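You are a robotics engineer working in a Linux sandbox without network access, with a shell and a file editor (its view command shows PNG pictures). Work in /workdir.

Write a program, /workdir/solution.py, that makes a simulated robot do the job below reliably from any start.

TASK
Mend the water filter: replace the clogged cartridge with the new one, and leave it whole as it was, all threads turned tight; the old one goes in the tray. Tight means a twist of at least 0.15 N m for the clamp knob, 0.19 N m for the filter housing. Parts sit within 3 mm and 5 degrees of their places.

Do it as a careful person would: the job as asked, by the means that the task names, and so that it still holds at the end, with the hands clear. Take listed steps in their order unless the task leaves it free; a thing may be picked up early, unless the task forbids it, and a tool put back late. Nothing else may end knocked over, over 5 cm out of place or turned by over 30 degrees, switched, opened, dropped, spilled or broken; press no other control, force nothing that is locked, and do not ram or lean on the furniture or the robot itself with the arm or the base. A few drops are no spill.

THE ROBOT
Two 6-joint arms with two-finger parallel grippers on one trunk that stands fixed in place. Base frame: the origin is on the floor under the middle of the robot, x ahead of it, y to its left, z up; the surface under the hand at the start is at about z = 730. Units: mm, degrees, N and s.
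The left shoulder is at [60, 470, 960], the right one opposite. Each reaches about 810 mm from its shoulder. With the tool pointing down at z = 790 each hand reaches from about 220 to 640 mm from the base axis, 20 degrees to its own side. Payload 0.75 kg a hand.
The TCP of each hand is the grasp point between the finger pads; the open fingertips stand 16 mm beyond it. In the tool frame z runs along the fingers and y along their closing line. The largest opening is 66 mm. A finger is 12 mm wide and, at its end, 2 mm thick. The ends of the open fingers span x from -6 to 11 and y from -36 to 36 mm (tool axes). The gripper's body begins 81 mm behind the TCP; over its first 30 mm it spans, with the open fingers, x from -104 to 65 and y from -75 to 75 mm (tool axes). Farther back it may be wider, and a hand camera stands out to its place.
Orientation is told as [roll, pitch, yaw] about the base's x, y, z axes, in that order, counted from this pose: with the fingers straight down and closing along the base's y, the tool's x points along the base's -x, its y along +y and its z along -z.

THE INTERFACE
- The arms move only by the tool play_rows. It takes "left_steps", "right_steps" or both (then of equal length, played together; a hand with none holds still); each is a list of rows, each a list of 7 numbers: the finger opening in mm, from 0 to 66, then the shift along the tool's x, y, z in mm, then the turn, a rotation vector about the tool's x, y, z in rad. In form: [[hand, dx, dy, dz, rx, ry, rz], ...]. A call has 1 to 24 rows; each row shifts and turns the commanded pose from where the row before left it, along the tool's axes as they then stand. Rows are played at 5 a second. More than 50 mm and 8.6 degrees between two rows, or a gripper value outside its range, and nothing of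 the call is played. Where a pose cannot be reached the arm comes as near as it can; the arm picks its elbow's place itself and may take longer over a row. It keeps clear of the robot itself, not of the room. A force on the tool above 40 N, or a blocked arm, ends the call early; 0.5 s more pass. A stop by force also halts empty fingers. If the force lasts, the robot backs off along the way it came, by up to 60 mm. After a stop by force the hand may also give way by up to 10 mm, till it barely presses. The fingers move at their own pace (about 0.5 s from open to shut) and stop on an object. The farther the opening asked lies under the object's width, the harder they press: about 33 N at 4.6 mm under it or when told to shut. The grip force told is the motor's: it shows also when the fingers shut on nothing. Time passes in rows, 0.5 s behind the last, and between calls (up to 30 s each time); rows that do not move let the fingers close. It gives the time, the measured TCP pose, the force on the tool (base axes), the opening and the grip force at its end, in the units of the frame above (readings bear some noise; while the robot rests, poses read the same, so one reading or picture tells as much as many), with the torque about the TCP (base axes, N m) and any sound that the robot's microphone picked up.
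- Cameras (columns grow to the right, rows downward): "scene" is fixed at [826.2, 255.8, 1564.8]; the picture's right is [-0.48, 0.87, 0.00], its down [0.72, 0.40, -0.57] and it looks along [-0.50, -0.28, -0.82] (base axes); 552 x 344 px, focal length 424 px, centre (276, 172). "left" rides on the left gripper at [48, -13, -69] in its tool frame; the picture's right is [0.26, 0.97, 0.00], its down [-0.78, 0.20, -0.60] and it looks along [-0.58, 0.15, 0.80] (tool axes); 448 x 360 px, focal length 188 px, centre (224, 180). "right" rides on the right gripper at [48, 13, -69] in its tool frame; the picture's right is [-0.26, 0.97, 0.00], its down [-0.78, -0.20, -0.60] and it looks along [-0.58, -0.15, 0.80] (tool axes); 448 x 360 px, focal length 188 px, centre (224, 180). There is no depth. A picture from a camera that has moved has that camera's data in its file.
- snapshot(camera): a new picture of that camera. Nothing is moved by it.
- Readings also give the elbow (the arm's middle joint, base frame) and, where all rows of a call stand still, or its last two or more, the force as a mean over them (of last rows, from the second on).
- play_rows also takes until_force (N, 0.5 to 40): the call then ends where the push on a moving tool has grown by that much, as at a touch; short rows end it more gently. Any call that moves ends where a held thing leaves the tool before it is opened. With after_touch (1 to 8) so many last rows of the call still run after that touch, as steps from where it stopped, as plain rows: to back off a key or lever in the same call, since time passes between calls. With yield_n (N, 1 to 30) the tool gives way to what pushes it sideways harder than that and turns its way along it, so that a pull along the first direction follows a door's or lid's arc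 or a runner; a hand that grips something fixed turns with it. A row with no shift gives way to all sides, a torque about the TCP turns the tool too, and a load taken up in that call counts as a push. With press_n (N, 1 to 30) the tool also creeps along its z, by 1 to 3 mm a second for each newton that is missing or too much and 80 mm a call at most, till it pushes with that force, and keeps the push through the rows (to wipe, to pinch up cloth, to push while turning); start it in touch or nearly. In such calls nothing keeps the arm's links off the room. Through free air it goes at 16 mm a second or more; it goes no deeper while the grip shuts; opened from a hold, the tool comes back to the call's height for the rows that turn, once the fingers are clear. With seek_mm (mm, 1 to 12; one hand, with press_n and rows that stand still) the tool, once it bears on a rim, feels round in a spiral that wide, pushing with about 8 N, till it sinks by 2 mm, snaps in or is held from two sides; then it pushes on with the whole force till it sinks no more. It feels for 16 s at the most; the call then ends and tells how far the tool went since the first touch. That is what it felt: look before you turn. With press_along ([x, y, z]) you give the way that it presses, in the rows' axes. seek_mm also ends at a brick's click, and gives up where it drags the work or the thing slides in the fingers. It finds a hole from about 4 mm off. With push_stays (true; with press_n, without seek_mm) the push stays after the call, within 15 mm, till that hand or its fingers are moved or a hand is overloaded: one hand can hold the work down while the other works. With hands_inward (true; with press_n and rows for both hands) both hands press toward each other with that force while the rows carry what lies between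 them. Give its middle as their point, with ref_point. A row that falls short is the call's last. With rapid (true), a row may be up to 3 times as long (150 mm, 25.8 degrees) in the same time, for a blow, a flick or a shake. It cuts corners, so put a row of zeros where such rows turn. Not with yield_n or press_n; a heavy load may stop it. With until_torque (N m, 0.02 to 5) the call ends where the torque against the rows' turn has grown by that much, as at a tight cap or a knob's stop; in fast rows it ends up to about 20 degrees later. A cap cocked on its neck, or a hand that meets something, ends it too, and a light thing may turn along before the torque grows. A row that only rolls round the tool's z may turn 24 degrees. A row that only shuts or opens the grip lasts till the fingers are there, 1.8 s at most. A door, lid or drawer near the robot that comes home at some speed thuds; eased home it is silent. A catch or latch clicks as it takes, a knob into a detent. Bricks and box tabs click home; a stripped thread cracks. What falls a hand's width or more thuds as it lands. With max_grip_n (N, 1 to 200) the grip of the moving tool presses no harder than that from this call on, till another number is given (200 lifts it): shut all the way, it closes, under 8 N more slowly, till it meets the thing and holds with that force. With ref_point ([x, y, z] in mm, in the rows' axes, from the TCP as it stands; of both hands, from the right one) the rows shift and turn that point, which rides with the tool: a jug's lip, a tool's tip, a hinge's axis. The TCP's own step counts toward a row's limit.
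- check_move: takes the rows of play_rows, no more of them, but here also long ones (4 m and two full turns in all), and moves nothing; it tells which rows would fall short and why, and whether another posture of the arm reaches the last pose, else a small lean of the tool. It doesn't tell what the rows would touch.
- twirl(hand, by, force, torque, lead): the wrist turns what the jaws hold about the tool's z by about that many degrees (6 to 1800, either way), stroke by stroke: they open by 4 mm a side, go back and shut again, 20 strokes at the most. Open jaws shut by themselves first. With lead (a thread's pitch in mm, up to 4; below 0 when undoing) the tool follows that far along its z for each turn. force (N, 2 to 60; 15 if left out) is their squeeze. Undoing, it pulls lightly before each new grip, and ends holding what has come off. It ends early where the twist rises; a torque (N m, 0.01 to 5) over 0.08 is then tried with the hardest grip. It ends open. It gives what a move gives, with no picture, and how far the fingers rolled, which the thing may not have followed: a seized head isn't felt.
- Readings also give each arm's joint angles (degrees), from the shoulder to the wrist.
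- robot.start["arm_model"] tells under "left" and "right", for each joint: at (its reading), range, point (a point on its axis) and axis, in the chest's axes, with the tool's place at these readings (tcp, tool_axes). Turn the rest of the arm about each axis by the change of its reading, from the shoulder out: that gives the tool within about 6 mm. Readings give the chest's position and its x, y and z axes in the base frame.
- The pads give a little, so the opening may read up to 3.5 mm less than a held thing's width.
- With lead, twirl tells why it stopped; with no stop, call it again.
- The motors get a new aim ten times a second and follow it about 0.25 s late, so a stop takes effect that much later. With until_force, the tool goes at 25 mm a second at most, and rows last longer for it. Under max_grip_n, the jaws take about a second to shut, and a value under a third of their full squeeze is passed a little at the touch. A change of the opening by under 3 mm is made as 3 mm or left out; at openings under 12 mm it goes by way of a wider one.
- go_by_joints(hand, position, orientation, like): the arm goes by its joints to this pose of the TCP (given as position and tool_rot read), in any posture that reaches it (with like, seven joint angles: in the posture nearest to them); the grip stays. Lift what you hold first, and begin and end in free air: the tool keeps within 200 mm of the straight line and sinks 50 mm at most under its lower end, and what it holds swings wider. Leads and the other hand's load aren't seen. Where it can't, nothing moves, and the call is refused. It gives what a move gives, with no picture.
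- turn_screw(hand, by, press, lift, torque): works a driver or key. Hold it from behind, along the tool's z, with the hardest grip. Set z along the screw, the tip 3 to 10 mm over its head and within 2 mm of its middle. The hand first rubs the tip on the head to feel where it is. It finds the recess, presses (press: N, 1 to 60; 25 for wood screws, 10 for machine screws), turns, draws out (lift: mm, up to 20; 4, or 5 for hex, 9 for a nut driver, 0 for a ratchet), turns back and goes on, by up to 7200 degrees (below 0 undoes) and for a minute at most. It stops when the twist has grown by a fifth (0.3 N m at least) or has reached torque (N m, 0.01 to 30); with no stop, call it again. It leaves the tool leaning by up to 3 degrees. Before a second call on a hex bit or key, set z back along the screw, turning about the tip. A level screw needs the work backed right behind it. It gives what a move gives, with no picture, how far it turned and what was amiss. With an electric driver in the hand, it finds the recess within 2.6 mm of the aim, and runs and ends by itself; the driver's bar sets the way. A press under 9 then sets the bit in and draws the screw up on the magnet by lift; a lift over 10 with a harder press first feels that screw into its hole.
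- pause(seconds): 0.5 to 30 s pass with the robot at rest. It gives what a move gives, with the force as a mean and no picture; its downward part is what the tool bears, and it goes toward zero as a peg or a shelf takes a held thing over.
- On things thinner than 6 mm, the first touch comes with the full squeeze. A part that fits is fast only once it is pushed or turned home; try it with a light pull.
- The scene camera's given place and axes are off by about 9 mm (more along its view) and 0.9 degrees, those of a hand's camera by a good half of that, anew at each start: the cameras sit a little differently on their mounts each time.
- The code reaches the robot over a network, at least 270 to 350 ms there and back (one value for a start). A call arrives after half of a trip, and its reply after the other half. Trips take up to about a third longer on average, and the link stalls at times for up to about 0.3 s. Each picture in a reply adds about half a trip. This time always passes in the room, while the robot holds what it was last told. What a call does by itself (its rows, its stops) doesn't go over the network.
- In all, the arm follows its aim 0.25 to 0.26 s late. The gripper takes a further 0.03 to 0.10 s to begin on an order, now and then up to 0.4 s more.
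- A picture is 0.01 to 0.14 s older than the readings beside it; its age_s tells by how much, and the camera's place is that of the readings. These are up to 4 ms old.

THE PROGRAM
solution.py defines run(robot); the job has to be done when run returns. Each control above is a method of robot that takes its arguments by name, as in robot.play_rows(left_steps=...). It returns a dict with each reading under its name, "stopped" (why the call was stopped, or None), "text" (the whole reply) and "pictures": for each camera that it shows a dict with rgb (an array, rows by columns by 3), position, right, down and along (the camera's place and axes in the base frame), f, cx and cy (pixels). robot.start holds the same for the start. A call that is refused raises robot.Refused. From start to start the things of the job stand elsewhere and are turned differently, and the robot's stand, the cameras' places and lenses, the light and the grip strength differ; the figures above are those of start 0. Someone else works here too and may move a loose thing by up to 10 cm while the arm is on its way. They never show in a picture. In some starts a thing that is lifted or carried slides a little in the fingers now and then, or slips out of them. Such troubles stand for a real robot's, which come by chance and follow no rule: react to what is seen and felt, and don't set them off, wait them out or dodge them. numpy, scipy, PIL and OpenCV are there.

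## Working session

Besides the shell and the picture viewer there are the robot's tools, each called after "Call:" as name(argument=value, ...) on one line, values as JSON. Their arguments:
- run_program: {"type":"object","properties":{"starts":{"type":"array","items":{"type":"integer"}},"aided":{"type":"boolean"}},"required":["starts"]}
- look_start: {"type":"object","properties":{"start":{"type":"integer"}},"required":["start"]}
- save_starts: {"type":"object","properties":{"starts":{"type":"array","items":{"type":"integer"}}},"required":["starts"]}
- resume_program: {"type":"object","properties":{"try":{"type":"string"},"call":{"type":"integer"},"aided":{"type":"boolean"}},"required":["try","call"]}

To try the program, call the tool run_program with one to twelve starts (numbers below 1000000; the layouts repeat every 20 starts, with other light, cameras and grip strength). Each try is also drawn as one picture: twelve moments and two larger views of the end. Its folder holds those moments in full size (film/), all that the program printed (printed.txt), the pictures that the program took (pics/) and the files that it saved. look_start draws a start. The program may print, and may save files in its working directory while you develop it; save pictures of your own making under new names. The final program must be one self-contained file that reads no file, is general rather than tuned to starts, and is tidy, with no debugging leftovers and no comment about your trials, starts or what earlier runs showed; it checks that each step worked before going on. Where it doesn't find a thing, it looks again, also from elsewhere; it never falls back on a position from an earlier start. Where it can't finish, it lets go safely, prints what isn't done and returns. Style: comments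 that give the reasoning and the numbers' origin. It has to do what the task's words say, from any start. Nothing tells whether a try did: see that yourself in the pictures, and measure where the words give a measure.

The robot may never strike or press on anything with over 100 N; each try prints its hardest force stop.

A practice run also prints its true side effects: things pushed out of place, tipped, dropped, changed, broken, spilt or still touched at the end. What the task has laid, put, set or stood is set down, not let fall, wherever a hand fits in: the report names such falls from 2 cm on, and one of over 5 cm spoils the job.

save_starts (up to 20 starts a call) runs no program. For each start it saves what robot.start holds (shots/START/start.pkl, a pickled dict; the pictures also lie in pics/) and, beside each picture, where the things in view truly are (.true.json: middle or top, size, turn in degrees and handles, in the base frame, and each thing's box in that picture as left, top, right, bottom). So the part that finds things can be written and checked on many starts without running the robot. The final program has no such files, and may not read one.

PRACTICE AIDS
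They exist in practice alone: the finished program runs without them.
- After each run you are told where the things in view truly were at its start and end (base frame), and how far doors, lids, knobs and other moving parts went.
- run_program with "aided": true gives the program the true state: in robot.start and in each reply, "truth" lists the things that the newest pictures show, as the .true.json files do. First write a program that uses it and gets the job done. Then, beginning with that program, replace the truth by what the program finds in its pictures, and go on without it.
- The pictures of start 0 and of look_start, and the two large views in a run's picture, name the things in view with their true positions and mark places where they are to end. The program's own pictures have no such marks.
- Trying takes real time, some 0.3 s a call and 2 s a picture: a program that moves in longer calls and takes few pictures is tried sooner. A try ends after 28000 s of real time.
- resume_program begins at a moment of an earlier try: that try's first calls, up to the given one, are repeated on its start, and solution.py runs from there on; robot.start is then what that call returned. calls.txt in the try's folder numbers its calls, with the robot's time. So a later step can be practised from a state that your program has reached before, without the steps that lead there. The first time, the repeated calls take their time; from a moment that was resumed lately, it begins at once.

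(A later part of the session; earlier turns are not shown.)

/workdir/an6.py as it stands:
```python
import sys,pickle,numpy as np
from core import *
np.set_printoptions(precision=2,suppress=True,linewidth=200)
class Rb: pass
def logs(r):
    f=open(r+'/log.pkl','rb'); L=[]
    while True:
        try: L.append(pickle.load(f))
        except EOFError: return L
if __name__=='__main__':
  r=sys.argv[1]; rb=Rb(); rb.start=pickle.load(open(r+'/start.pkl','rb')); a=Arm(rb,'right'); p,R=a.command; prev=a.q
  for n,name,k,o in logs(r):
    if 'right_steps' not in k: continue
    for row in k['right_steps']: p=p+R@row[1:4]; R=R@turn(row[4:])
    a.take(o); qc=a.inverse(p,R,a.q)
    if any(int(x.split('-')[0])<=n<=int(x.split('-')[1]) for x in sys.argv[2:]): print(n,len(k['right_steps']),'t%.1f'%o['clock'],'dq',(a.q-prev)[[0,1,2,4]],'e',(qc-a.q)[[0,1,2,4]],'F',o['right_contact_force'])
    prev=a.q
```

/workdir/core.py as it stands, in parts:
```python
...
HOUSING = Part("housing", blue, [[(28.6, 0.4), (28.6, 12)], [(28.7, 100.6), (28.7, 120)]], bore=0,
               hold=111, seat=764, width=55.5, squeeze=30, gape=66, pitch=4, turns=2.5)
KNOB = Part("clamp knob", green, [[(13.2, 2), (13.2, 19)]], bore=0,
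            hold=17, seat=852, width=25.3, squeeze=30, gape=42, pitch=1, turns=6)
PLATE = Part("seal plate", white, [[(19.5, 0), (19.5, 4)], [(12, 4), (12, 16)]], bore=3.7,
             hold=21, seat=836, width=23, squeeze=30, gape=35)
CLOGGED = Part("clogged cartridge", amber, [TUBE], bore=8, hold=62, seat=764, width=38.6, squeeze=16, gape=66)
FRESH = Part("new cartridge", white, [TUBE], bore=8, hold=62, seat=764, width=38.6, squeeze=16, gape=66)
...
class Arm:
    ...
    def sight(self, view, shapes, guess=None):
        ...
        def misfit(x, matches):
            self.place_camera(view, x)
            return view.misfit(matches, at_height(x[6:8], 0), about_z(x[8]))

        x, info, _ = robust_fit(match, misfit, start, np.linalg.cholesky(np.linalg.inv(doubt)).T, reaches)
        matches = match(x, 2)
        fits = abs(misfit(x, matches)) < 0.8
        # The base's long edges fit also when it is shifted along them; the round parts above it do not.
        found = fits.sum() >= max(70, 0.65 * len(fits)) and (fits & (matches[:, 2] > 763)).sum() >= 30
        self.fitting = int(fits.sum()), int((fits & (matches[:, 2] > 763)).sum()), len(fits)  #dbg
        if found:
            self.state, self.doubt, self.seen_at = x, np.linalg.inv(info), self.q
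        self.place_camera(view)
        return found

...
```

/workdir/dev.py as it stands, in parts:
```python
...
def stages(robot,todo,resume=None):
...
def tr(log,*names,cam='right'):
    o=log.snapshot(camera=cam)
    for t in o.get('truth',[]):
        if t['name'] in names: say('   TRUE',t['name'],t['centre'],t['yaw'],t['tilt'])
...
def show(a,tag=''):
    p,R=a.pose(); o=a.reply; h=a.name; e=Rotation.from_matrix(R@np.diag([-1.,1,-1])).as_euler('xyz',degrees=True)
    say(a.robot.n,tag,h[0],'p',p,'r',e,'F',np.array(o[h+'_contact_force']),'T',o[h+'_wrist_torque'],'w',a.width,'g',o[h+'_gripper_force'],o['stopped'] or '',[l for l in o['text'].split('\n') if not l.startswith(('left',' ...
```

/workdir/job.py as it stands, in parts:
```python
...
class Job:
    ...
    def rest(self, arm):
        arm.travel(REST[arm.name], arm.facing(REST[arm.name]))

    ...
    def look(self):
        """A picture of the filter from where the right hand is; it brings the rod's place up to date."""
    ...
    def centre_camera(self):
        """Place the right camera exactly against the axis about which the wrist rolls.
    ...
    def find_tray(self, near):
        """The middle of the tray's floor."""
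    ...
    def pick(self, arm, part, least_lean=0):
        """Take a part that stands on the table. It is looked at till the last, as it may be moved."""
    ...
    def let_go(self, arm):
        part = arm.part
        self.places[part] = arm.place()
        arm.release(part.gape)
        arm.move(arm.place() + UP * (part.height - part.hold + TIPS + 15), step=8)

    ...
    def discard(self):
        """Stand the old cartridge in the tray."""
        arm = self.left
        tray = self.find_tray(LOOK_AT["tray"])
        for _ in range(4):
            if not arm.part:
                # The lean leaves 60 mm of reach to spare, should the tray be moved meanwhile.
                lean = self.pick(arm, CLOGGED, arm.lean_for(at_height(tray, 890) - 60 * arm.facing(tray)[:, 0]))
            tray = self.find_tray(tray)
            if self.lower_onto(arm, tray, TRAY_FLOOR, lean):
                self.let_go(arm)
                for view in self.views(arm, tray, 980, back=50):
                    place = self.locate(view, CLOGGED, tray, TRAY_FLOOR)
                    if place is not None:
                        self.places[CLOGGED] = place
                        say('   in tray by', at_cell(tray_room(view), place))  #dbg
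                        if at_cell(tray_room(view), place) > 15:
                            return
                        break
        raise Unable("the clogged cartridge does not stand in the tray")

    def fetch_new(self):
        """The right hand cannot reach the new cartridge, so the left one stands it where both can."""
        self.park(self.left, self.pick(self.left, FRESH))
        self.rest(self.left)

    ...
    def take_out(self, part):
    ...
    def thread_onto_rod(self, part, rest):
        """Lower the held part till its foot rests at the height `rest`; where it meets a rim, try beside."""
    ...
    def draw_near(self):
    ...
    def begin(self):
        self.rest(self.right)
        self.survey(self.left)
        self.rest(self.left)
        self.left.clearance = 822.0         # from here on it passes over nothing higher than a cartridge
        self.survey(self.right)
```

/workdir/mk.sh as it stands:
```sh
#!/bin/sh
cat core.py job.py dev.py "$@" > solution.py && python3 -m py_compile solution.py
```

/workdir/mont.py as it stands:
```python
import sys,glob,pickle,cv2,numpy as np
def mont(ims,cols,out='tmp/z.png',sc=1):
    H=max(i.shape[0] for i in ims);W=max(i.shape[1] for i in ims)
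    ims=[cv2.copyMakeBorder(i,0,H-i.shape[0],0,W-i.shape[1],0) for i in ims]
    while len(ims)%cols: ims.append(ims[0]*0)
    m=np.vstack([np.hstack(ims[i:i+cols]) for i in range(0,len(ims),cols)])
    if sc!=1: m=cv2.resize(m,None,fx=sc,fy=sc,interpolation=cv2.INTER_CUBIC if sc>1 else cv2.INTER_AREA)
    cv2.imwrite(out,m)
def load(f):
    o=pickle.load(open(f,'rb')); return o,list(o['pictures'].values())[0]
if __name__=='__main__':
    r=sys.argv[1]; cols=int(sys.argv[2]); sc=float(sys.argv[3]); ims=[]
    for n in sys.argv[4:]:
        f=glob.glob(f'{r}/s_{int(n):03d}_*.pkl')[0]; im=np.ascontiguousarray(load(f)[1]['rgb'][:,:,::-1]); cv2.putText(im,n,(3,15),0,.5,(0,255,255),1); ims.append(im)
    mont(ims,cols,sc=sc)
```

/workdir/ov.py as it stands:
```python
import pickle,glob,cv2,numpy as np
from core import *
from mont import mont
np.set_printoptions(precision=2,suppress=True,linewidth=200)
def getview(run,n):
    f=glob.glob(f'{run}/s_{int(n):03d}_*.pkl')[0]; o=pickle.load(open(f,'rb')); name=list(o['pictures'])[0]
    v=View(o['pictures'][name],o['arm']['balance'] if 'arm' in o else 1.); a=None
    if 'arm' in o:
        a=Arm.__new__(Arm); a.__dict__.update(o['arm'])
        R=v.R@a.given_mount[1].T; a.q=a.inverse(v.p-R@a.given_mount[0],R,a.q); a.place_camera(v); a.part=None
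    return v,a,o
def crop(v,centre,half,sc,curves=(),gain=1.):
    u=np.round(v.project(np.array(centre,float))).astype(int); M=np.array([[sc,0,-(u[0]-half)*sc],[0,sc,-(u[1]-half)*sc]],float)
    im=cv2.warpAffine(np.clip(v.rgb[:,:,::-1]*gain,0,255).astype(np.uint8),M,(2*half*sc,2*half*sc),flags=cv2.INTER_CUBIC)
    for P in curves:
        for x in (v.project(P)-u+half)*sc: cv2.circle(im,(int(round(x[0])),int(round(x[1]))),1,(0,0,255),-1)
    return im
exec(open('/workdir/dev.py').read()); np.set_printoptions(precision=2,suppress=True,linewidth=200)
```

Call:
run_program(starts=[5,8], aided=true)

```text
start 5: the program ran to its end; ended at 729 s after 458 calls; force stops 0; side effects: filter cartridge is still touched; picture: runs/019_start5/film.png
truly, at the start (base frame, mm): water filter base middle [483.0, -227.0, 828.0], turned -92.0 degrees; new cartridge middle [475.0, 20.0, 774.0], turned -90.0 degrees; seal plate middle [486.0, -150.0, 844.0], turned -92.0 degrees; carbon block middle [482.0, -250.0, 800.0], turned -92.0 degrees; seal plate middle [482.0, -250.0, 844.0], turned -92.0 degrees; filter housing middle [486.0, -150.0, 824.0], turned -92.0 degrees; filter housing middle [482.0, -250.0, 824.0], turned -92.0 degrees; clogged cartridge middle [486.0, -150.0, 800.0], turned -92.0 degrees; filter scrap top [498.0, 185.0, 734.0], turned -89.0 degrees; cartridge board middle [475.0, 20.0, 734.0], turned -90.0 degrees; tray middle [498.0, 185.0, 746.0], turned -89.0 degrees
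truly, at the end (base frame, mm): water filter base middle [480.0, -228.0, 828.0], turned -90.0 degrees; new cartridge middle [312.0, 0.0, 776.0], turned -105.0 degrees; seal plate middle [310.0, -93.0, 738.0], turned -72.0 degrees; carbon block middle [480.0, -251.0, 800.0], turned -90.0 degrees; seal plate middle [480.0, -251.0, 844.0], turned -90.0 degrees; clamp knob middle [314.0, -180.0, 739.0], turned -61.0 degrees; filter housing middle [317.0, -333.0, 790.0], turned -167.0 degrees; clamp knob middle [480.0, -251.0, 861.0], turned -90.0 degrees; filter housing middle [480.0, -251.0, 824.0], turned -90.0 degrees; clogged cartridge middle [475.0, 194.0, 770.0], turned -37.0 degrees; filter scrap top [498.0, 185.0, 734.0], turned -89.0 degrees; cartridge board middle [475.0, 20.0, 734.0], turned -90.0 degrees; tray middle [498.0, 185.0, 746.0], turned -89.0 degrees

start 8: the program ran to its end; ended at 746 s after 483 calls; force stops 0; side effects: filter cartridge is still touched; picture: runs/019_start8/film.png
truly, at the start (base frame, mm): water filter base middle [534.0, -196.0, 828.0], turned -92.0 degrees; new cartridge middle [525.0, 70.0, 774.0], turned -90.0 degrees; seal plate middle [537.0, -119.0, 844.0], turned -92.0 degrees; carbon block middle [533.0, -219.0, 800.0], turned -92.0 degrees; seal plate middle [533.0, -219.0, 844.0], turned -92.0 degrees; filter housing middle [537.0, -119.0, 824.0], turned -92.0 degrees; filter housing middle [533.0, -219.0, 824.0], turned -92.0 degrees; clogged cartridge middle [537.0, -119.0, 800.0], turned -92.0 degrees; filter scrap top [548.0, 241.0, 734.0], turned -90.0 degrees; cartridge board middle [525.0, 70.0, 734.0], turned -90.0 degrees; tray middle [548.0, 241.0, 746.0], turned -90.0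 degrees
truly, at the end (base frame, mm): water filter base middle [525.0, -287.0, 828.0], turned -88.0 degrees; new cartridge middle [317.0, 7.0, 773.0], turned -104.0 degrees; seal plate middle [312.0, -91.0, 738.0], turned -60.0 degrees; carbon block middle [526.0, -310.0, 800.0], turned -88.0 degrees; seal plate middle [526.0, -310.0, 844.0], turned -88.0 degrees; clamp knob middle [317.0, -178.0, 739.0], turned -60.0 degrees; filter housing middle [318.0, -333.0, 790.0], turned -159.0 degrees; clamp knob middle [526.0, -310.0, 861.0], turned -88.0 degrees; filter housing middle [526.0, -310.0, 824.0], turned -88.0 degrees; clogged cartridge middle [513.0, 222.0, 770.0], turned -17.0 degrees; filter scrap top [549.0, 241.0, 734.0], turned -90.0 degrees; cartridge board middle [525.0, 70.0, 734.0], turned -90.0 degrees; tray middle [549.0, 241.0, 746.0], turned -90.0 degrees
```

```bash
cd /workdir; for s in 5 8; do echo "== $s"; grep "camera off\|STATE\|  off \|tray\|clogged \[" runs/019_start$s/out.txt | cut -c1-150 | tr '\n' ';' | sed 's/  */ /g'; echo; grep look runs/019_start$s/out.txt | sed 's/.*\(True\|False\) \(([^)]*)\).*, \([^,]*, [^,]*, [^,]*\)\]/\1\2 \3/' | tr '\n' ';'; echo; done; sed -n '/===== g/,$p' runs/019_start8/out.txt | grep -v "move \[" | cut -c1-190
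```

```text
== 5
 clogged [np.float32(17.81181), np.float32(85.15553), np.float32(99.67917)]; clogged [np.float32(127.80406), np.float32(81.095474), np.float32(52.74848)];STATE a call 19 t 43.2; camera off [-1.76, -0.8] [0.09];STATE b call 53 t 88.4; off [-1.1 0.1 0. ]; off [-0.5 0.1 -0.3]; off [-0.8 0.6 -0. ];STATE c call 144 t 233.1; off [-0.5 1. 0.1]; off [-0.3 1.1 -0.2]; off [-0.2 1.7 -0.1]; off [-0.3 0.8 -0.4]; off [ 0.2 0.6 -0.8]; off [-0.1 1.3 -0.2]; off [ 0. 1.1 -0.4];STATE d call 219 t 376.9;STATE e call 263 t 438.4;STATE f call 343 t 550.6; tray room 68.0; tray room 56.72559; in tray by 52.0;STATE g call 389 t 624.9;STATE h call 430 t 691.4;STATE i call 458 t 729.2;
True(341, 237, 387) 496.87, -148.72, -2.32;True(333, 232, 375) 491.41, -150.11, -0.7;True(216, 117, 288) 490.08, -148.64, -1.16;False(209, 130, 351) 490.08, -148.64, -1.16;True(252, 141, 357) 492.65, -149.3, -0.39;True(272, 186, 360) 493.13, -148.82, -0.1;True(275, 190, 370) 493.38, -148.72, -0.08;True(267, 181, 349) 493.5, -148.38, -0.11;True(280, 118, 304) 493.81, -148.11, -0.23;True(218, 111, 318) 494.11, -147.92, -0.2;True(229, 116, 313) 494.1, -147.96, -0.23;True(234, 118, 313) 494.03, -147.83, -0.2;True(223, 103, 302) 494.12, -147.82, -0.22;True(253, 121, 311) 494.14, -147.9, -0.16;True(241, 116, 306) 494.32, -147.92, -0.18;True(232, 122, 311) 494.24, -147.9, -0.2;True(219, 67, 288) 494.49, -147.77, -0.18;True(328, 153, 401) 493.34, -147.77, -0.09;
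== 8
 clogged [np.float32(69.46745), np.float32(66.21118)]; clogged [np.float32(79.80461), np.float32(70.2973), np.float32(58.649822)];STATE a call 19 t 43.0; camera off [-0.6, -0.09] [0.091];STATE b call 57 t 96.7; off [ 0.2 1. -1.3]; off [-0. 1.1 -1.5]; off [ 0.3 1. -0.4];STATE c call 146 t 234.8; off [ 0.5 0.3 -2.8]; off [ 0.9 0.4 -1.7]; off [ 1.1 0.7 -0.4]; off [1.9 1.3 1.1]; off [2. 1.4 0.9]; off [2.6 1.5 0.6]; off [ 0.5 1. -0.5];STATE d call 244 t 399.9;STATE e call 286 t 458.8;STATE f call 367 t 570.3; tray room 68.0; tray room 46.73799; in tray by 38.0;STATE g call 414 t 644.8;STATE h call 455 t 709.6;STATE i call 483 t 745.8;
True(304, 232, 365) 543.8, -117.46, -1.73;True(310, 238, 384) 528.21, -209.4, 2.65;True(207, 106, 278) 529.85, -209.31, 1.61;False(200, 108, 349) 529.85, -209.31, 1.61;True(229, 135, 348) 532.6, -208.4, 2.38;True(238, 148, 357) 533.24, -208.34, 2.3;True(267, 177, 356) 533.63, -207.98, 2.29;True(248, 160, 354) 533.84, -207.88, 2.37;True(257, 99, 284) 534.16, -207.44, 2.38;True(224, 95, 307) 533.86, -207.86, 2.38;True(225, 98, 314) 533.96, -207.65, 2.36;True(236, 100, 314) 534.09, -207.35, 2.42;True(258, 112, 310) 533.97, -207.63, 2.41;True(235, 101, 306) 534.22, -207.57, 2.35;True(240, 101, 310) 534.34, -207.26, 2.37;True(237, 98, 300) 534.54, -207.36, 2.36;True(196, 66, 264) 534.91, -206.85, 2.36;True(305, 145, 377) 534.52, -207.22, 2.34;
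===== g job.discard()
   tray room 68.0
   locate clogged cartridge [314.  10. 795.] [314.7   8.2 795.6] share 0.73
   locate clogged cartridge [318.    6.  795.6] [317.4   7.4 797.6] share 0.72
   locate clogged cartridge [316.    8.  797.6] [317.5   7.  797.7] share 0.56
   creep to 797.6 worst [2.4 2.8 2.6 3.1] [[0.1, -0.4, -0.1, 1.9], [1.6, 0.6, 1.6, 3.1], [0.6, 0.8, 0.1, 2.5], [0.2, 0.4, 0.5, 2.8], [0.4, 0.2, -0.2, 2.3]] [[-0.09, -1.34, -0.42, 0.13, -0.62
   hold clogged cartridge share 0.17 [-1.0, 0.16, -1.85] tilt [ 0.1 -0.1 -0. ]
   creep to 804.9 worst [0.9 0.5 2.  5.1] [[-0.4, -0.5, -1.8, -3.8], [0.9, -0.3, -2.0, -4.7], [0.7, 0.5, -1.6, -5.1]] [[-0.09, -1.78, -0.02, 0.12, -0.68, -0.26], [0.06, 0.55, 0.76, 0.34, -0.
   tray room 46.73799
   hold clogged cartridge share 0.35 [-0.68, 0.2, -1.85] tilt [-0.6 -0.5  0.1]
   creep blocked at 803.5 [[0.8, -3.6, 1.4, 2.3], [0.2, -3.2, 1.0, 2.9], [-0.0, -2.6, 0.6, 3.8], [1.3, -2.0, 2.9, 7.0], [2.2, -2.3, 5.7, 9.6]] [[-0.09, -1.64, -0.5, -0.68, -0.38, -0.11], [0.
   locate clogged cartridge [516. 220. 796.] [516.7 220.3 798.5] share 0.80
   in tray by 38.0
STATE g call 414 t 644.8
===== h job.fetch_new()
   locate new cartridge [530.  66. 795.] [530.   67.6 800.1] share 0.85
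   locate new cartridge [532.   68.  800.1] [530.4  69.9 806.5] share 0.78
   locate new cartridge [528.   70.  806.5] [530.3  69.6 806.9] share 0.77
   creep to 806.6 worst [3.  2.  5.6 3.1] [[-2.4, -1.0, -3.8, 1.0], [-1.1, -0.7, -0.6, 1.3], [0.9, 1.5, 0.7, 2.6], [0.2, -0.2, 0.6, 3.1], [0.2, 0.3, -0.3, 2.0]] [[-0.05, -1.63, -0.69, -0.68,
   hold new cartridge share 0.61 [-0.54, 0.08, -1.16] tilt [-0.5 -1.1  0.1]
   creep to 817.8 worst [2.9 0.9 1.8 4.8] [[2.7, 0.9, 0.4, -3.2], [2.9, -0.3, 1.8, -3.1], [2.1, -0.2, 1.1, -4.8]] [[-0.06, -2.01, -0.69, -0.73, -0.39, 0.05], [0.19, 0.43, 0.36, -0.39, 0.27, 
   hold new cartridge share 0.57 [0.87, -0.05, 2.71] tilt [ 0.8  0.4 -0.2]
   creep blocked at 799.0 [[0.5, 0.9, 1.2, 3.3], [-1.3, 1.4, -1.2, 1.9], [0.0, 0.4, 0.6, 1.7], [0.1, 0.5, 2.7, 4.9], [1.5, 0.3, 4.8, 8.4]] [[-0.1, -1.69, -0.62, -0.6, -0.17, -0.01], [0.19, 0
STATE h call 455 t 709.6
===== i job.pick(r,FRESH)
   locate new cartridge [324.  14. 795.] [326.4  14.7 793.7] share 0.94
   locate new cartridge [324.   10.  793.7] [325.   11.6 792.5] share 0.98
   locate new cartridge [324.   10.  792.5] [324.8  11.3 792.5] share 0.90
   creep to 789.8 worst [3.2 1.3 4.1 3.5] [[-1.7, -0.9, -0.5, 3.2], [-0.5, 0.7, 0.5, 3.5], [-2.0, -0.5, -2.0, 2.5], [-1.4, 0.4, -1.6, 2.8], [-2.7, -0.2, -2.7, 2.2]] [[-0.16, -1.29, -1.15, 0.
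   hold new cartridge share 0.56 [-1.87, -0.22, -2.74] tilt [-0.   0.6 -0. ]
   creep to 799.0 worst [0.3 0.9 2.6 3.9] [[0.1, 0.9, 1.5, -3.9], [0.1, 0.7, -0.7, -3.5], [0.3, 0.6, -2.6, -3.7]] [[-0.21, -1.53, -0.91, 0.5, -0.38, -0.06], [0.01, 0.54, -0.08, 0.78, 0.3, 0.
STATE i call 483 t 745.8
```

```bash
cd /workdir && sed -i 's/max(70, 0.65 \* len(fits))/max(70, 0.5 * len(fits))/' core.py && python3 - <<'E'
s=open('job.py').read()
s=s.replace('''            tray = self.find_tray(tray)
''','''            # With the cartridge in the way the tray is seen less well, so a small difference counts by half.
            seen = self.find_tray(tray)
            tray = seen if np.linalg.norm(seen - tray) > 40 else (seen + tray) / 2
''')
open('job.py','w').write(s)
E
cat > x.py <<'E'
def run(robot):
    stages(robot,[('j','job.thread_onto_rod(FRESH,764); show(r); tr(log,"new cartridge"); job.let_go(r); job.top=FRESH; job.look(); tr(log,"new cartridge")'),
    ('k','job.pick(r,PLATE)'),('l','job.thread_onto_rod(PLATE,836); show(r); tr(log,"seal plate"); job.let_go(r); job.look(); tr(log,"seal plate")'),
    ('m','job.pick(r,KNOB)'),('n','job.thread_onto_rod(KNOB,858); show(r); tr(log,"clamp knob")')],resume='019_start5/state_i.pkl')
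E
./mk.sh x.py
```

```text
(no output)
```

Call:
resume_program(try="019_start5", call=458, aided=true)

```text
start 5: the program ran to its end; ended at 734 s after 1 calls; force stops 0; side effects: none; picture: runs/020_start5/film.png
truly, at the start (base frame, mm): water filter base middle [483.0, -227.0, 828.0], turned -92.0 degrees; new cartridge middle [475.0, 20.0, 774.0], turned -90.0 degrees; seal plate middle [486.0, -150.0, 844.0], turned -92.0 degrees; carbon block middle [482.0, -250.0, 800.0], turned -92.0 degrees; seal plate middle [482.0, -250.0, 844.0], turned -92.0 degrees; filter housing middle [486.0, -150.0, 824.0], turned -92.0 degrees; filter housing middle [482.0, -250.0, 824.0], turned -92.0 degrees; clogged cartridge middle [486.0, -150.0, 800.0], turned -92.0 degrees; filter scrap top [498.0, 185.0, 734.0], turned -89.0 degrees; cartridge board middle [475.0, 20.0, 734.0], turned -90.0 degrees; tray middle [498.0, 185.0, 746.0], turned -89.0 degrees
truly, at the end (base frame, mm): water filter base middle [480.0, -228.0, 828.0], turned -90.0 degrees; new cartridge middle [371.0, -77.0, 750.0], turned -159.0 degrees; seal plate middle [309.0, -95.0, 738.0], turned -72.0 degrees; carbon block middle [480.0, -251.0, 800.0], turned -90.0 degrees; seal plate middle [480.0, -251.0, 844.0], turned -90.0 degrees; clamp knob middle [314.0, -180.0, 739.0], turned -61.0 degrees; filter housing middle [317.0, -333.0, 790.0], turned -167.0 degrees; filter housing middle [480.0, -251.0, 824.0], turned -90.0 degrees; clogged cartridge middle [475.0, 194.0, 770.0], turned -37.0 degrees; filter scrap top [498.0, 185.0, 734.0], turned -89.0 degrees; cartridge board middle [475.0, 20.0, 734.0], turned -90.0 degrees; tray middle [498.0, 185.0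, 746.0], turned -89.0 degrees
 rest)
  File "solution.py", line 620, in play
    return self.send(rows, **options)
           ~~~~~~~~~^^^^^^^^^^^^^^^^^
  File "solution.py", line 606, in send
    raise Lost("the %s slipped out of the %s hand" % (name, self.name))
<run_path>.Lost: the new cartridge slipped out of the right hand
```

```bash
cd /workdir && grep -v "move \[" runs/020_start5/out.txt | sed 's/\[\[-\?[0-9.]*, -[0-9.]*, -\?[0-9.]*, -\?[0-9.]*, -\?[0-9.]*, -\?[0-9.]*\], .*//' | cut -c1-200
```

```text
===== j job.thread_onto_rod(FRESH,764); show(r); tr(log,"new cartrid
Traceback (most recent call last):
  File "solution.py", line 1120, in stages
    try: exec(code,env)
         ~~~~^^^^^^^^^^
  File "<string>", line 1, in <module>
  File "solution.py", line 1019, in thread_onto_rod
    self.hover(max(ROD_TOP, KNOB.seat + KNOB.height * (part is HOUSING)) + part.hold + 16, axes)
    ~~~~~~~~~~^^^^^^^^^^^^^^^^^^^^^^^^^^^^^^^^^^^^^^^^^^^^^^^^^^^^^^^^^^^^^^^^^^^^^^^^^^^^^^^^^^
  File "solution.py", line 805, in hover
    arm.travel(*arm.pose_for(arm.axis(z), axes))
    ~~~~~~~~~~^^^^^^^^^^^^^^^^^^^^^^^^^^^^^^^^^^
  File "solution.py", line 661, in travel
    self.move(at_height(here, safe), step=12)
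    ~~~~~~~~~^^^^^^^^^^^^^^^^^^^^^^^^^^^^^^^^
  File "solution.py", line 651, in move
    aim = self.follow([(here + (p - here) * s, turn(swing * s) @ axes) for s in t * t * (3 - 2 * t)])
  File "solution.py", line 639, in follow
    stopped = self.play(commands + commands[-1:] * rest)
  File "solution.py", line 620, in play
    return self.send(rows, **options)
           ~~~~~~~~~^^^^^^^^^^^^^^^^^
  File "solution.py", line 606, in send
    raise Lost("the %s slipped out of the %s hand" % (name, self.name))
<run_path>.Lost: the new cartridge slipped out of the right hand
```

```bash
cd /workdir && tail -8 runs/019_start5/calls.log | cut -c1-170; cat runs/020_start5/calls.log | cut -c1-400; python3 - <<'E'
from an6 import *
for n,name,k,o in logs('runs/020_start5'): print(len(k['right_steps']),[r[1:4] for r in k['right_steps']]); print(o['text'][-700:])
E
cat runs/020_start5/printed.txt | head; ls runs/020_start5 runs/020_start5/film
```

```text
451 play_ r t=721 p=[315.8,-9.7,796.9] r=[0.0,3.3,60.8] F=[0.6,1.8,2.0] T=[-0.18,0.08,-0.02] w=65.8 g=0.0  
452 play_ r t=722 p=[314.5,-11.2,790.9] r=[0.2,3.9,60.7] F=[-3.1,-5.3,2.7] T=[-0.15,-0.01,0.04] w=65.8 g=0.1  
453 play_ r t=723 p=[315.3,-11.1,790.8] r=[0.0,3.8,60.7] F=[-2.0,-4.6,-2.0] T=[0.17,-0.05,-0.01] w=65.8 g=0.1  
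454 play_ r t=726 p=[315.4,-9.9,791.1] r=[0.2,3.6,60.7] F=[3.7,7.4,-0.2] T=[-0.15,0.08,0.02] w=37.9 g=14.3  
455 snap right
456 play_ r t=727 p=[316.6,-9.0,794.7] r=[-0.2,3.5,60.7] F=[0.5,-0.2,-4.2] T=[0.2,-0.06,0.02] w=37.9 g=14.9  
457 play_ r t=728 p=[315.6,-8.4,799.1] r=[0.0,3.8,60.6] F=[-0.9,-0.7,-3.7] T=[0.14,-0.15,-0.02] w=37.9 g=14.2  
458 play_ r t=729 p=[316.3,-8.4,800.9] r=[0.0,3.9,60.6] F=[0.2,1.6,-4.4] T=[0.2,-0.09,-0.03] w=37.9 g=14.3  
459 play_ r t=734 p=[317.0,-9.3,932.1] r=[-0.4,3.3,60.6] F=[1.8,3.1,1.6] T=[-0.12,0.13,-0.01] w=8.4 g=0.1 stopped in row 16 (right hand): the held thing left the tool; the commanded pose is now the measured one {'heard': 'thud','stopped in row 16 (right hand)': 'the held thing left the tool; the commanded pose is now the measured one'}
22 [[-0.7, 0.1, -1.5], [0.2, 0.0, -2.8], [0.4, 0.1, -4.6], [0.4, -0.0, -6.0], [0.6, 0.0, -7.3], [0.6, 0.0, -8.4], [0.7, 0.1, -9.2], [0.7, -0.0, -10.0], [0.8, 0.0, -10.4], [0.8, 0.1, -10.8], [0.8, 0.0, -10.8], [0.8, 0.0, -10.7], [0.7, 0.1, -10.5], [0.8, 0.0, -9.9], [0.6, 0.0, -9.3], [0.6, 0.1, -8.4], [0.6, -0.0, -7.3], [0.4, 0.0, -6.0], [0.3, 0.0, -4.6], [0.3, 0.0, -2.8], [0.0, 0.0, -1.0], [0.0, 0.0, -0.0]]
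.0
left_gripper_force: 0.0
left_joint angles: [26.9, -10.6, 0.0, 112.8, 4.9, 74.7, -1.3]
left_elbow: [62.9, 469.1, 1266.1]
right_position: [317.0, -9.3, 932.1]
right_tool_rot: [-0.4, 3.3, 60.6]
right_contact_force: [1.8, 3.1, 1.6]
right_wrist_torque: [-0.12, 0.13, -0.01]
right_gripper_width: 8.4
right_gripper_force: 0.1
right_joint angles: [61.0, 40.4, 0.0, 53.1, -0.4, 89.9, 0.4]
right_elbow: [176.3, -260.2, 1149.9]
right joints allow a turn about the tool's z of: [170.0, -170.0]
chest position: [-0.1, 0.0, 960.1]
chest axes: [[1.0, 0.0, 0.0], [0.0, 1.0, 0.0], [0.0, 0.0, 1.0]]
heard: thud
stopped in row 16 (right hand): the held thing left the tool; the commanded pose is now the measured one
 rest)
  File "solution.py", line 620, in play
    return self.send(rows, **options)
           ~~~~~~~~~^^^^^^^^^^^^^^^^^
  File "solution.py", line 606, in send
    raise Lost("the %s slipped out of the %s hand" % (name, self.name))
<run_path>.Lost: the new cartridge slipped out of the right hand

runs/020_start5:
calls.log
calls.txt
film
film.png
log.pkl
out.txt
printed.txt
solution.py
start.pkl

runs/020_start5/film:
00_0s.png
01_32s.png
02_69s.png
03_91s.png
04_138s.png
05_177s.png
06_250s.png
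07_314s.png
08_431s.png
09_531s.png
10_697s.png
11_734s.png
```

View /workdir/runs/020_start5/film.png

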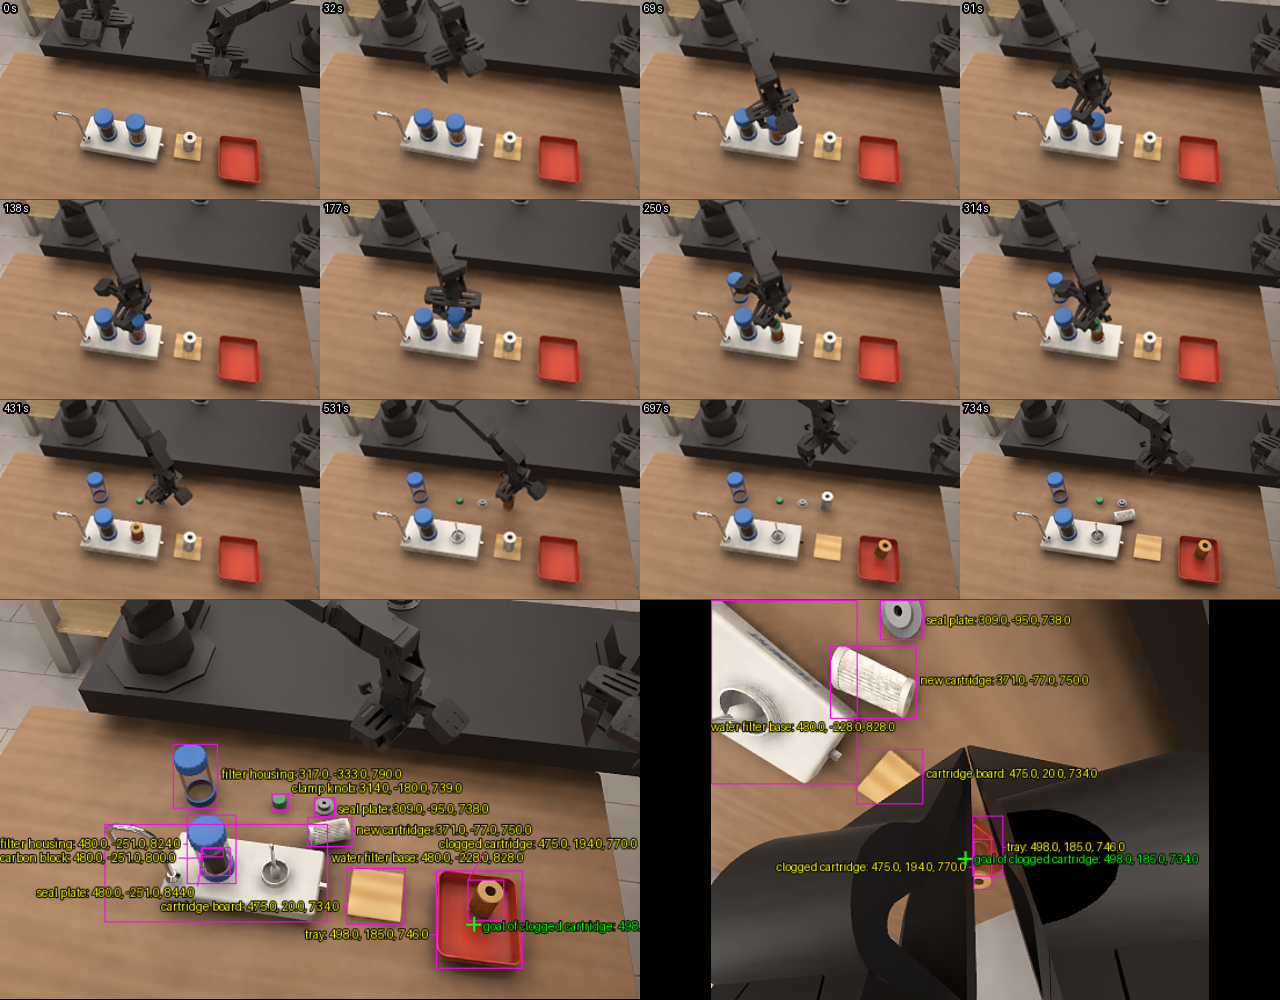

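```bash
cd /workdir; sed -i 's/019_start5/019_start8/' x.py && ./mk.sh x.py && cat > sh.sh <<'E'
#!/bin/sh
grep -v "move \[" runs/$1/out.txt | sed 's/ \[\[-\?[0-9.]*, -\?[0-9.]*, -\?[0-9.]*, -\?[0-9.]*, -\?[0-9.]*, -\?[0-9.]*\], .*//' | grep -v '^    \|^  File' | cut -c1-${2:-200}
E
chmod +x sh.sh
```

```text
(no output)
```

Call:
resume_program(try="019_start8", call=483, aided=true)

```text
start 8: the program ran to its end; ended at 750 s after 1 calls; force stops 0; side effects: none; picture: runs/021_start8/film.png
truly, at the start (base frame, mm): water filter base middle [534.0, -196.0, 828.0], turned -92.0 degrees; new cartridge middle [525.0, 70.0, 774.0], turned -90.0 degrees; seal plate middle [537.0, -119.0, 844.0], turned -92.0 degrees; carbon block middle [533.0, -219.0, 800.0], turned -92.0 degrees; seal plate middle [533.0, -219.0, 844.0], turned -92.0 degrees; filter housing middle [537.0, -119.0, 824.0], turned -92.0 degrees; filter housing middle [533.0, -219.0, 824.0], turned -92.0 degrees; clogged cartridge middle [537.0, -119.0, 800.0], turned -92.0 degrees; filter scrap top [548.0, 241.0, 734.0], turned -90.0 degrees; cartridge board middle [525.0, 70.0, 734.0], turned -90.0 degrees; tray middle [548.0, 241.0, 746.0], turned -90.0 degrees
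truly, at the end (base frame, mm): water filter base middle [525.0, -287.0, 828.0], turned -88.0 degrees; new cartridge middle [256.0, -14.0, 750.0], turned -71.0 degrees; seal plate middle [312.0, -91.0, 738.0], turned -60.0 degrees; carbon block middle [526.0, -310.0, 800.0], turned -88.0 degrees; seal plate middle [526.0, -310.0, 844.0], turned -88.0 degrees; clamp knob middle [317.0, -178.0, 739.0], turned -60.0 degrees; filter housing middle [318.0, -333.0, 790.0], turned -159.0 degrees; filter housing middle [526.0, -310.0, 824.0], turned -88.0 degrees; clogged cartridge middle [513.0, 222.0, 770.0], turned -17.0 degrees; filter scrap top [549.0, 241.0, 734.0], turned -90.0 degrees; cartridge board middle [525.0, 70.0, 734.0], turned -90.0 degrees; tray middle [549.0, 241.0, 746.0], turned -90.0 degrees
 rest)
  File "solution.py", line 620, in play
    return self.send(rows, **options)
           ~~~~~~~~~^^^^^^^^^^^^^^^^^
  File "solution.py", line 606, in send
    raise Lost("the %s slipped out of the %s hand" % (name, self.name))
<run_path>.Lost: the new cartridge slipped out of the right hand
```

```bash
cd /workdir && ./sh.sh 021_start8
```

```text
===== j job.thread_onto_rod(FRESH,764); show(r); tr(log,"new cartrid
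Traceback (most recent call last):
<run_path>.Lost: the new cartridge slipped out of the right hand
```

```bash
cd /workdir && tail -5 runs/019_start8/calls.log | cut -c1-170; cat runs/021_start8/calls.log | cut -c1-230; sed -n '/===== i/,$p' runs/019_start5/out.txt | cut -c1-120 | grep -v move; python3 - <<'E'
from ov import *
ims=[]
for run,n in (('019_start5',455),('019_start8',480)):
    v,a,o=getview('runs/'+run,n); ims.append(np.clip(v.rgb[:,:,::-1],0,255).astype(np.uint8))
cv2.imwrite('tmp/z.png',np.hstack(ims))
E
```

```text
479 play_ r t=742 p=[319.6,-1.0,789.4] r=[-0.4,3.4,59.9] F=[-0.5,-0.8,-0.6] T=[0.05,0.06,-0.01] w=38.1 g=16.2  
480 snap right
481 play_ r t=744 p=[319.4,-0.8,793.9] r=[-0.4,3.9,59.7] F=[-2.0,-2.7,-3.9] T=[0.09,-0.1,0.02] w=38.1 g=15.9  
482 play_ r t=745 p=[319.6,-0.9,794.7] r=[-0.4,4.0,59.7] F=[-1.1,-0.4,-3.5] T=[0.18,-0.09,0.0] w=38.1 g=16.0  
483 play_ r t=746 p=[319.7,-0.8,795.8] r=[-0.3,4.0,59.8] F=[5.1,11.1,-3.7] T=[-0.17,0.04,-0.01] w=38.1 g=15.3  
484 play_ r t=750 p=[319.7,-0.3,897.0] r=[-0.2,4.0,59.8] F=[3.3,5.0,2.5] T=[-0.09,0.15,0.04] w=1.2 g=0.0 stopped in row 13 (right hand): the held thing left the tool; the commanded pose is now the measured one {'stopped in row 13 
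===== i job.pick(r,FRESH)
   locate new cartridge [322.   4. 795.] [324.2   4.  794.2] share 1.00
   locate new cartridge [320.    0.  794.2] [322.6   1.6 793.6] share 1.00
   locate new cartridge [320.    0.  793.6] [322.4   1.4 793.5] share 1.00
   creep to 791.6 worst [2.1 0.8 1.9 2.8] [[0.4, -0.7, -0.0, 2.2], [-0.5, 0.0, -1.1, 2.3], [0.5, -0.7, 1.2, 2.4], [-0.1,
   hold new cartridge share 0.62 [-0.81, 0.51, -1.31] tilt [0.2 0.5 0. ]
   creep to 802.9 worst [1.4 0.7 2.  4.4] [[0.9, -0.4, 0.6, -4.2], [1.0, 0.7, 2.0, -3.7], [1.4, 0.1, 0.7, -4.4]] [[-0.11
STATE i call 458 t 729.2
```

```bash
cd /workdir && cat > x.py <<'E'
def run(robot):
    stages(robot,[('a','job.begin()'),('b','job.draw_near(); job.centre_camera()'),('c','job.take_out(HOUSING)'),('d','job.take_out(KNOB)'),('e','job.take_out(PLATE)'),('f','job.take_out(CLOGGED); job.rest(r)'),('g','job.discard()'),('h','job.fetch_new()'),('i','job.pick(r,FRESH)'),
    ('j','job.thread_onto_rod(FRESH,764); show(r); tr(log,"new cartridge"); job.let_go(r); job.top=FRESH; job.look(); tr(log,"new cartridge")'),
    ('k','job.pick(r,PLATE)'),('l','job.thread_onto_rod(PLATE,836); show(r); tr(log,"seal plate"); job.let_go(r); job.look(); tr(log,"seal plate")'),
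    ('m','job.pick(r,KNOB)'),('n','job.thread_onto_rod(KNOB,858); show(r); tr(log,"clamp knob")')])
E
./mk.sh x.py
```

```text
(no output)
```

Call:
run_program(starts=[4,6,1,3], aided=true)

```text
start 4: the program ran to its end; ended at 924 s after 628 calls; force stops 0; side effects: filter knob is still touched; picture: runs/022_start4/film.png
truly, at the start (base frame, mm): water filter base middle [490.0, -105.0, 828.0], turned -90.0 degrees; new cartridge middle [475.0, 120.0, 774.0], turned -90.0 degrees; seal plate middle [490.0, -28.0, 844.0], turned -90.0 degrees; carbon block middle [490.0, -128.0, 800.0], turned -90.0 degrees; seal plate middle [490.0, -128.0, 844.0], turned -90.0 degrees; filter housing middle [490.0, -28.0, 824.0], turned -90.0 degrees; filter housing middle [490.0, -128.0, 824.0], turned -90.0 degrees; clogged cartridge middle [490.0, -28.0, 800.0], turned -90.0 degrees; filter scrap top [500.0, 290.0, 734.0], turned -94.0 degrees; cartridge board middle [475.0, 120.0, 734.0], turned -90.0 degrees; tray middle [500.0, 290.0, 746.0], turned -94.0 degrees
truly, at the end (base frame, mm): water filter base middle [477.0, -212.0, 828.0], turned -90.0 degrees; new cartridge middle [477.0, -135.0, 800.0], turned 96.0 degrees; seal plate middle [477.0, -135.0, 844.0], turned 140.0 degrees; carbon block middle [477.0, -235.0, 800.0], turned -90.0 degrees; seal plate middle [477.0, -235.0, 844.0], turned -90.0 degrees; clamp knob middle [477.0, -135.0, 867.0], turned 145.0 degrees; filter housing middle [329.0, -328.0, 790.0], turned -169.0 degrees; clamp knob middle [477.0, -235.0, 861.0], turned -90.0 degrees; filter housing middle [477.0, -235.0, 824.0], turned -90.0 degrees; clogged cartridge middle [483.0, 286.0, 770.0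], turned -31.0 degrees; filter scrap top [500.0, 290.0, 734.0], turned -94.0 degrees; cartridge board middle [475.0, 120.0, 734.0], turned -90.0 degrees; tray middle [500.0, 290.0, 746.0], turned -94.0 degrees

start 6: the program ran to its end; ended at 1002 s after 716 calls; force stops 0; side effects: filter cartridge is still touched; picture: runs/022_start6/film.png
truly, at the start (base frame, mm): water filter base middle [482.0, -220.0, 828.0], turned -92.0 degrees; new cartridge middle [475.0, 20.0, 774.0], turned -90.0 degrees; seal plate middle [485.0, -143.0, 844.0], turned -92.0 degrees; carbon block middle [482.0, -243.0, 800.0], turned -92.0 degrees; seal plate middle [482.0, -243.0, 844.0], turned -92.0 degrees; filter housing middle [485.0, -143.0, 824.0], turned -92.0 degrees; filter housing middle [482.0, -243.0, 824.0], turned -92.0 degrees; clogged cartridge middle [485.0, -143.0, 800.0], turned -92.0 degrees; filter scrap top [500.0, 170.0, 734.0], turned -90.0 degrees; cartridge board middle [475.0, 20.0, 734.0], turned -90.0 degrees; tray middle [500.0, 170.0, 746.0], turned -90.0 degrees
truly, at the end (base frame, mm): water filter base middle [482.0, -220.0, 828.0], turned -92.0 degrees; new cartridge middle [486.0, -143.0, 826.0], turned 103.0 degrees; seal plate middle [330.0, -94.0, 738.0], turned -75.0 degrees; carbon block middle [482.0, -243.0, 800.0], turned -92.0 degrees; seal plate middle [482.0, -243.0, 844.0], turned -92.0 degrees; clamp knob middle [335.0, -178.0, 739.0], turned -97.0 degrees; filter housing middle [335.0, -333.0, 790.0], turned -169.0 degrees; clamp knob middle [482.0, -243.0, 861.0], turned -91.0 degrees; filter housing middle [482.0, -243.0, 824.0], turned -92.0 degrees; clogged cartridge middle [492.0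, 172.0, 770.0], turned -49.0 degrees; filter scrap top [500.0, 170.0, 734.0], turned -90.0 degrees; cartridge board middle [475.0, 20.0, 734.0], turned -90.0 degrees; tray middle [500.0, 170.0, 746.0], turned -90.0 degrees
tion.py", line 1120, in stages
    try: exec(code,env)
         ~~~~^^^^^^^^^^
  File "<string>", line 1, in <module>
  File "solution.py", line 1030, in thread_onto_rod
    raise Unable("the %s does not go into its place" % part.name)
<run_path>.Unable: the new cartridge does not go into its place

start 1: the program ran to its end; ended at 707 s after 425 calls; force stops 0; side effects: filter clogged is still touched; picture: runs/022_start1/film.png
truly, at the start (base frame, mm): water filter base middle [531.0, -172.0, 828.0], turned -87.0 degrees; new cartridge middle [525.0, 70.0, 774.0], turned -90.0 degrees; seal plate middle [527.0, -95.0, 844.0], turned -87.0 degrees; carbon block middle [532.0, -195.0, 800.0], turned -87.0 degrees; seal plate middle [532.0, -195.0, 844.0], turned -87.0 degrees; filter housing middle [527.0, -95.0, 824.0], turned -87.0 degrees; filter housing middle [532.0, -195.0, 824.0], turned -87.0 degrees; clogged cartridge middle [527.0, -95.0, 800.0], turned -87.0 degrees; filter scrap top [550.0, 220.0, 734.0], turned -90.0 degrees; cartridge board middle [525.0, 70.0, 734.0], turned -90.0 degrees; tray middle [550.0, 220.0, 746.0], turned -90.0 degrees
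truly, at the end (base frame, mm): water filter base middle [535.0, -278.0, 828.0], turned -82.0 degrees; new cartridge middle [525.0, 70.0, 774.0], turned -90.0 degrees; seal plate middle [314.0, -86.0, 738.0], turned -53.0 degrees; carbon block middle [538.0, -300.0, 800.0], turned -82.0 degrees; seal plate middle [538.0, -300.0, 844.0], turned -82.0 degrees; clamp knob middle [319.0, -172.0, 739.0], turned -58.0 degrees; filter housing middle [326.0, -325.0, 790.0], turned -149.0 degrees; filter housing middle [538.0, -300.0, 824.0], turned -82.0 degrees; clogged cartridge middle [529.0, 209.0, 770.0], turned -15.0 degrees; filter scrap top [550.0, 220.0, 734.0], turned -90.0 degrees; tray middle [550.0, 220.0, 746.0], turned -90.0 degrees; cartridge board middle [525.0, 70.0, 734.0], turned -90.0 degrees
lution.py", line 1120, in stages
    try: exec(code,env)
         ~~~~^^^^^^^^^^
  File "<string>", line 1, in <module>
  File "solution.py", line 939, in discard
    raise Unable("the clogged cartridge does not stand in the tray")
<run_path>.Unable: the clogged cartridge does not stand in the tray

start 3: the program ran to its end; ended at 734 s after 466 calls; force stops 0; side effects: filter cartridge is still touched; picture: runs/022_start3/film.png
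truly, at the start (base frame, mm): water filter base middle [485.0, -182.0, 828.0], turned -90.0 degrees; new cartridge middle [475.0, 70.0, 774.0], turned -90.0 degrees; seal plate middle [485.0, -105.0, 844.0], turned -90.0 degrees; carbon block middle [486.0, -205.0, 800.0], turned -90.0 degrees; seal plate middle [486.0, -205.0, 844.0], turned -90.0 degrees; filter housing middle [485.0, -105.0, 824.0], turned -90.0 degrees; filter housing middle [486.0, -205.0, 824.0], turned -90.0 degrees; clogged cartridge middle [485.0, -105.0, 800.0], turned -90.0 degrees; filter scrap top [500.0, 220.0, 734.0], turned -90.0 degrees; cartridge board middle [475.0, 70.0, 734.0], turned -90.0 degrees; tray middle [500.0, 220.0, 746.0], turned -90.0 degrees
truly, at the end (base frame, mm): water filter base middle [476.0, -206.0, 828.0], turned -87.0 degrees; new cartridge middle [392.0, 36.0, 924.0], turned -108.0 degrees; seal plate middle [315.0, -88.0, 738.0], turned -69.0 degrees; carbon block middle [477.0, -229.0, 800.0], turned -87.0 degrees; seal plate middle [477.0, -229.0, 844.0], turned -87.0 degrees; clamp knob middle [323.0, -176.0, 739.0], turned -61.0 degrees; filter housing middle [326.0, -331.0, 790.0], turned -166.0 degrees; clamp knob middle [477.0, -229.0, 861.0], turned -87.0 degrees; filter housing middle [477.0, -229.0, 824.0], turned -87.0 degrees; clogged cartridge middle [487.0, 222.0, 770.0], turned -34.0 degrees; filter scrap top [500.0, 220.0, 734.0], turned -90.0 degrees; cartridge board middle [475.0, 70.0, 734.0], turned -90.0 degrees; tray middle [500.0, 220.0, 746.0], turned -90.0 degrees
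 UP * self.state[5], R, near + offsets) - offsets
           ~~~~~~~~~~~~^^^^^^^^^^^^^^^^^^^^^^^^^^^^^^^^^^^^^^^^^^^
  File "solution.py", line 445, in inverse
    raise Unable("the %s arm cannot reach %s" % (self.name, np.round(p)))
<run_path>.Unable: the right arm cannot reach [ 470. -117.  949.]
```

```bash
cd /workdir; for s in 4 6 1 3; do echo "== $s"; ./sh.sh 022_start$s | grep "camera off\|STATE\|Lost\|Unable\|Error\|False" | tr '\n' ';' | cut -c1-700; echo; tail -1 runs/022_start$s/calls.log | cut -c1-200; done
```

```text
== 4
STATE a call 19 t 45.0;   camera off [-1.82, -0.67] [0.016];STATE b call 57 t 98.9;STATE c call 140 t 219.0;STATE d call 216 t 359.4;STATE e call 260 t 418.5;STATE f call 339 t 525.0;STATE g call 386 t 599.4;STATE h call 428 t 666.5;STATE i call 456 t 702.5;STATE j call 509 t 765.5;STATE k call 533 t 800.9;STATE l call 585 t 861.1;STATE m call 612 t 898.4;STATE n call 628 t 923.5;

628 snap right
== 6
5 confirm False (123, 25, 136) [-0.49, -0.14, 2.6, 2.55, 1.23, 8.41, 463.63, -156.7, -5.99];STATE a call 19 t 43.7;   camera off [-1.31, 0.19] [0.003];STATE b call 28 t 57.9;STATE c call 112 t 180.9;STATE d call 188 t 321.5;STATE e call 231 t 380.3;STATE f call 311 t 488.5;STATE g call 376 t 598.1;STATE h call 418 t 665.1;STATE i call 453 t 714.9;458 look False (139, 20, 151) [0.42, -0.55, 0.93, 2.32, 1.4, 1.41, 476.94, -138.3, -0.37];543 look False (165, 15, 191) [0.58, -0.81, 0.37, 2.61, 2.53, 0.8, 477.5, -139.53, -1.29];554 look False (165, 15, 198) [0.58, -0.81, 0.37, 2.61, 2.53, 0.8, 477.5, -139.53, -1.29];564 look False (170, 11, 197) [0.58, -0.81, 0.37, 2.61, 2.53, 0.8, 477.5, -139.53

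716 snap right
== 1
5 confirm False (134, 28, 149) [-0.58, -0.23, 1.06, 0.47, 0.41, 4.33, 532.08, -88.01, 4.63];STATE a call 19 t 44.0;   camera off [-0.91, -0.74] [0.003];STATE b call 57 t 100.4;STATE c call 141 t 227.7;STATE d call 216 t 371.2;STATE e call 260 t 435.4;STATE f call 341 t 550.8;<run_path>.Unable: the clogged cartridge does not stand in the tray;

425 play_ l t=707 p=[531.0,209.9,816.5] r=[1.1,-16.1,-29.4] F=[1.2,0.1,2.4] T=[0.32,0.08,0.03] w=37.9 g=14.8  
== 3
STATE a call 19 t 44.5;   camera off [-1.63, -1.04] [0.126];STATE b call 54 t 92.1;STATE c call 144 t 223.0;STATE d call 217 t 365.4;STATE e call 261 t 426.6;STATE f call 342 t 538.4;STATE g call 389 t 613.0;STATE h call 430 t 678.2;STATE i call 465 t 728.7;<run_path>.Unable: the right arm cannot reach [ 470. -117.  949.];

466 play_ r t=734 p=[392.3,35.7,948.3] r=[-0.1,-18.9,57.7] F=[1.3,-0.1,-3.7] T=[0.14,-0.09,-0.02] w=38.1 g=15.7  
```

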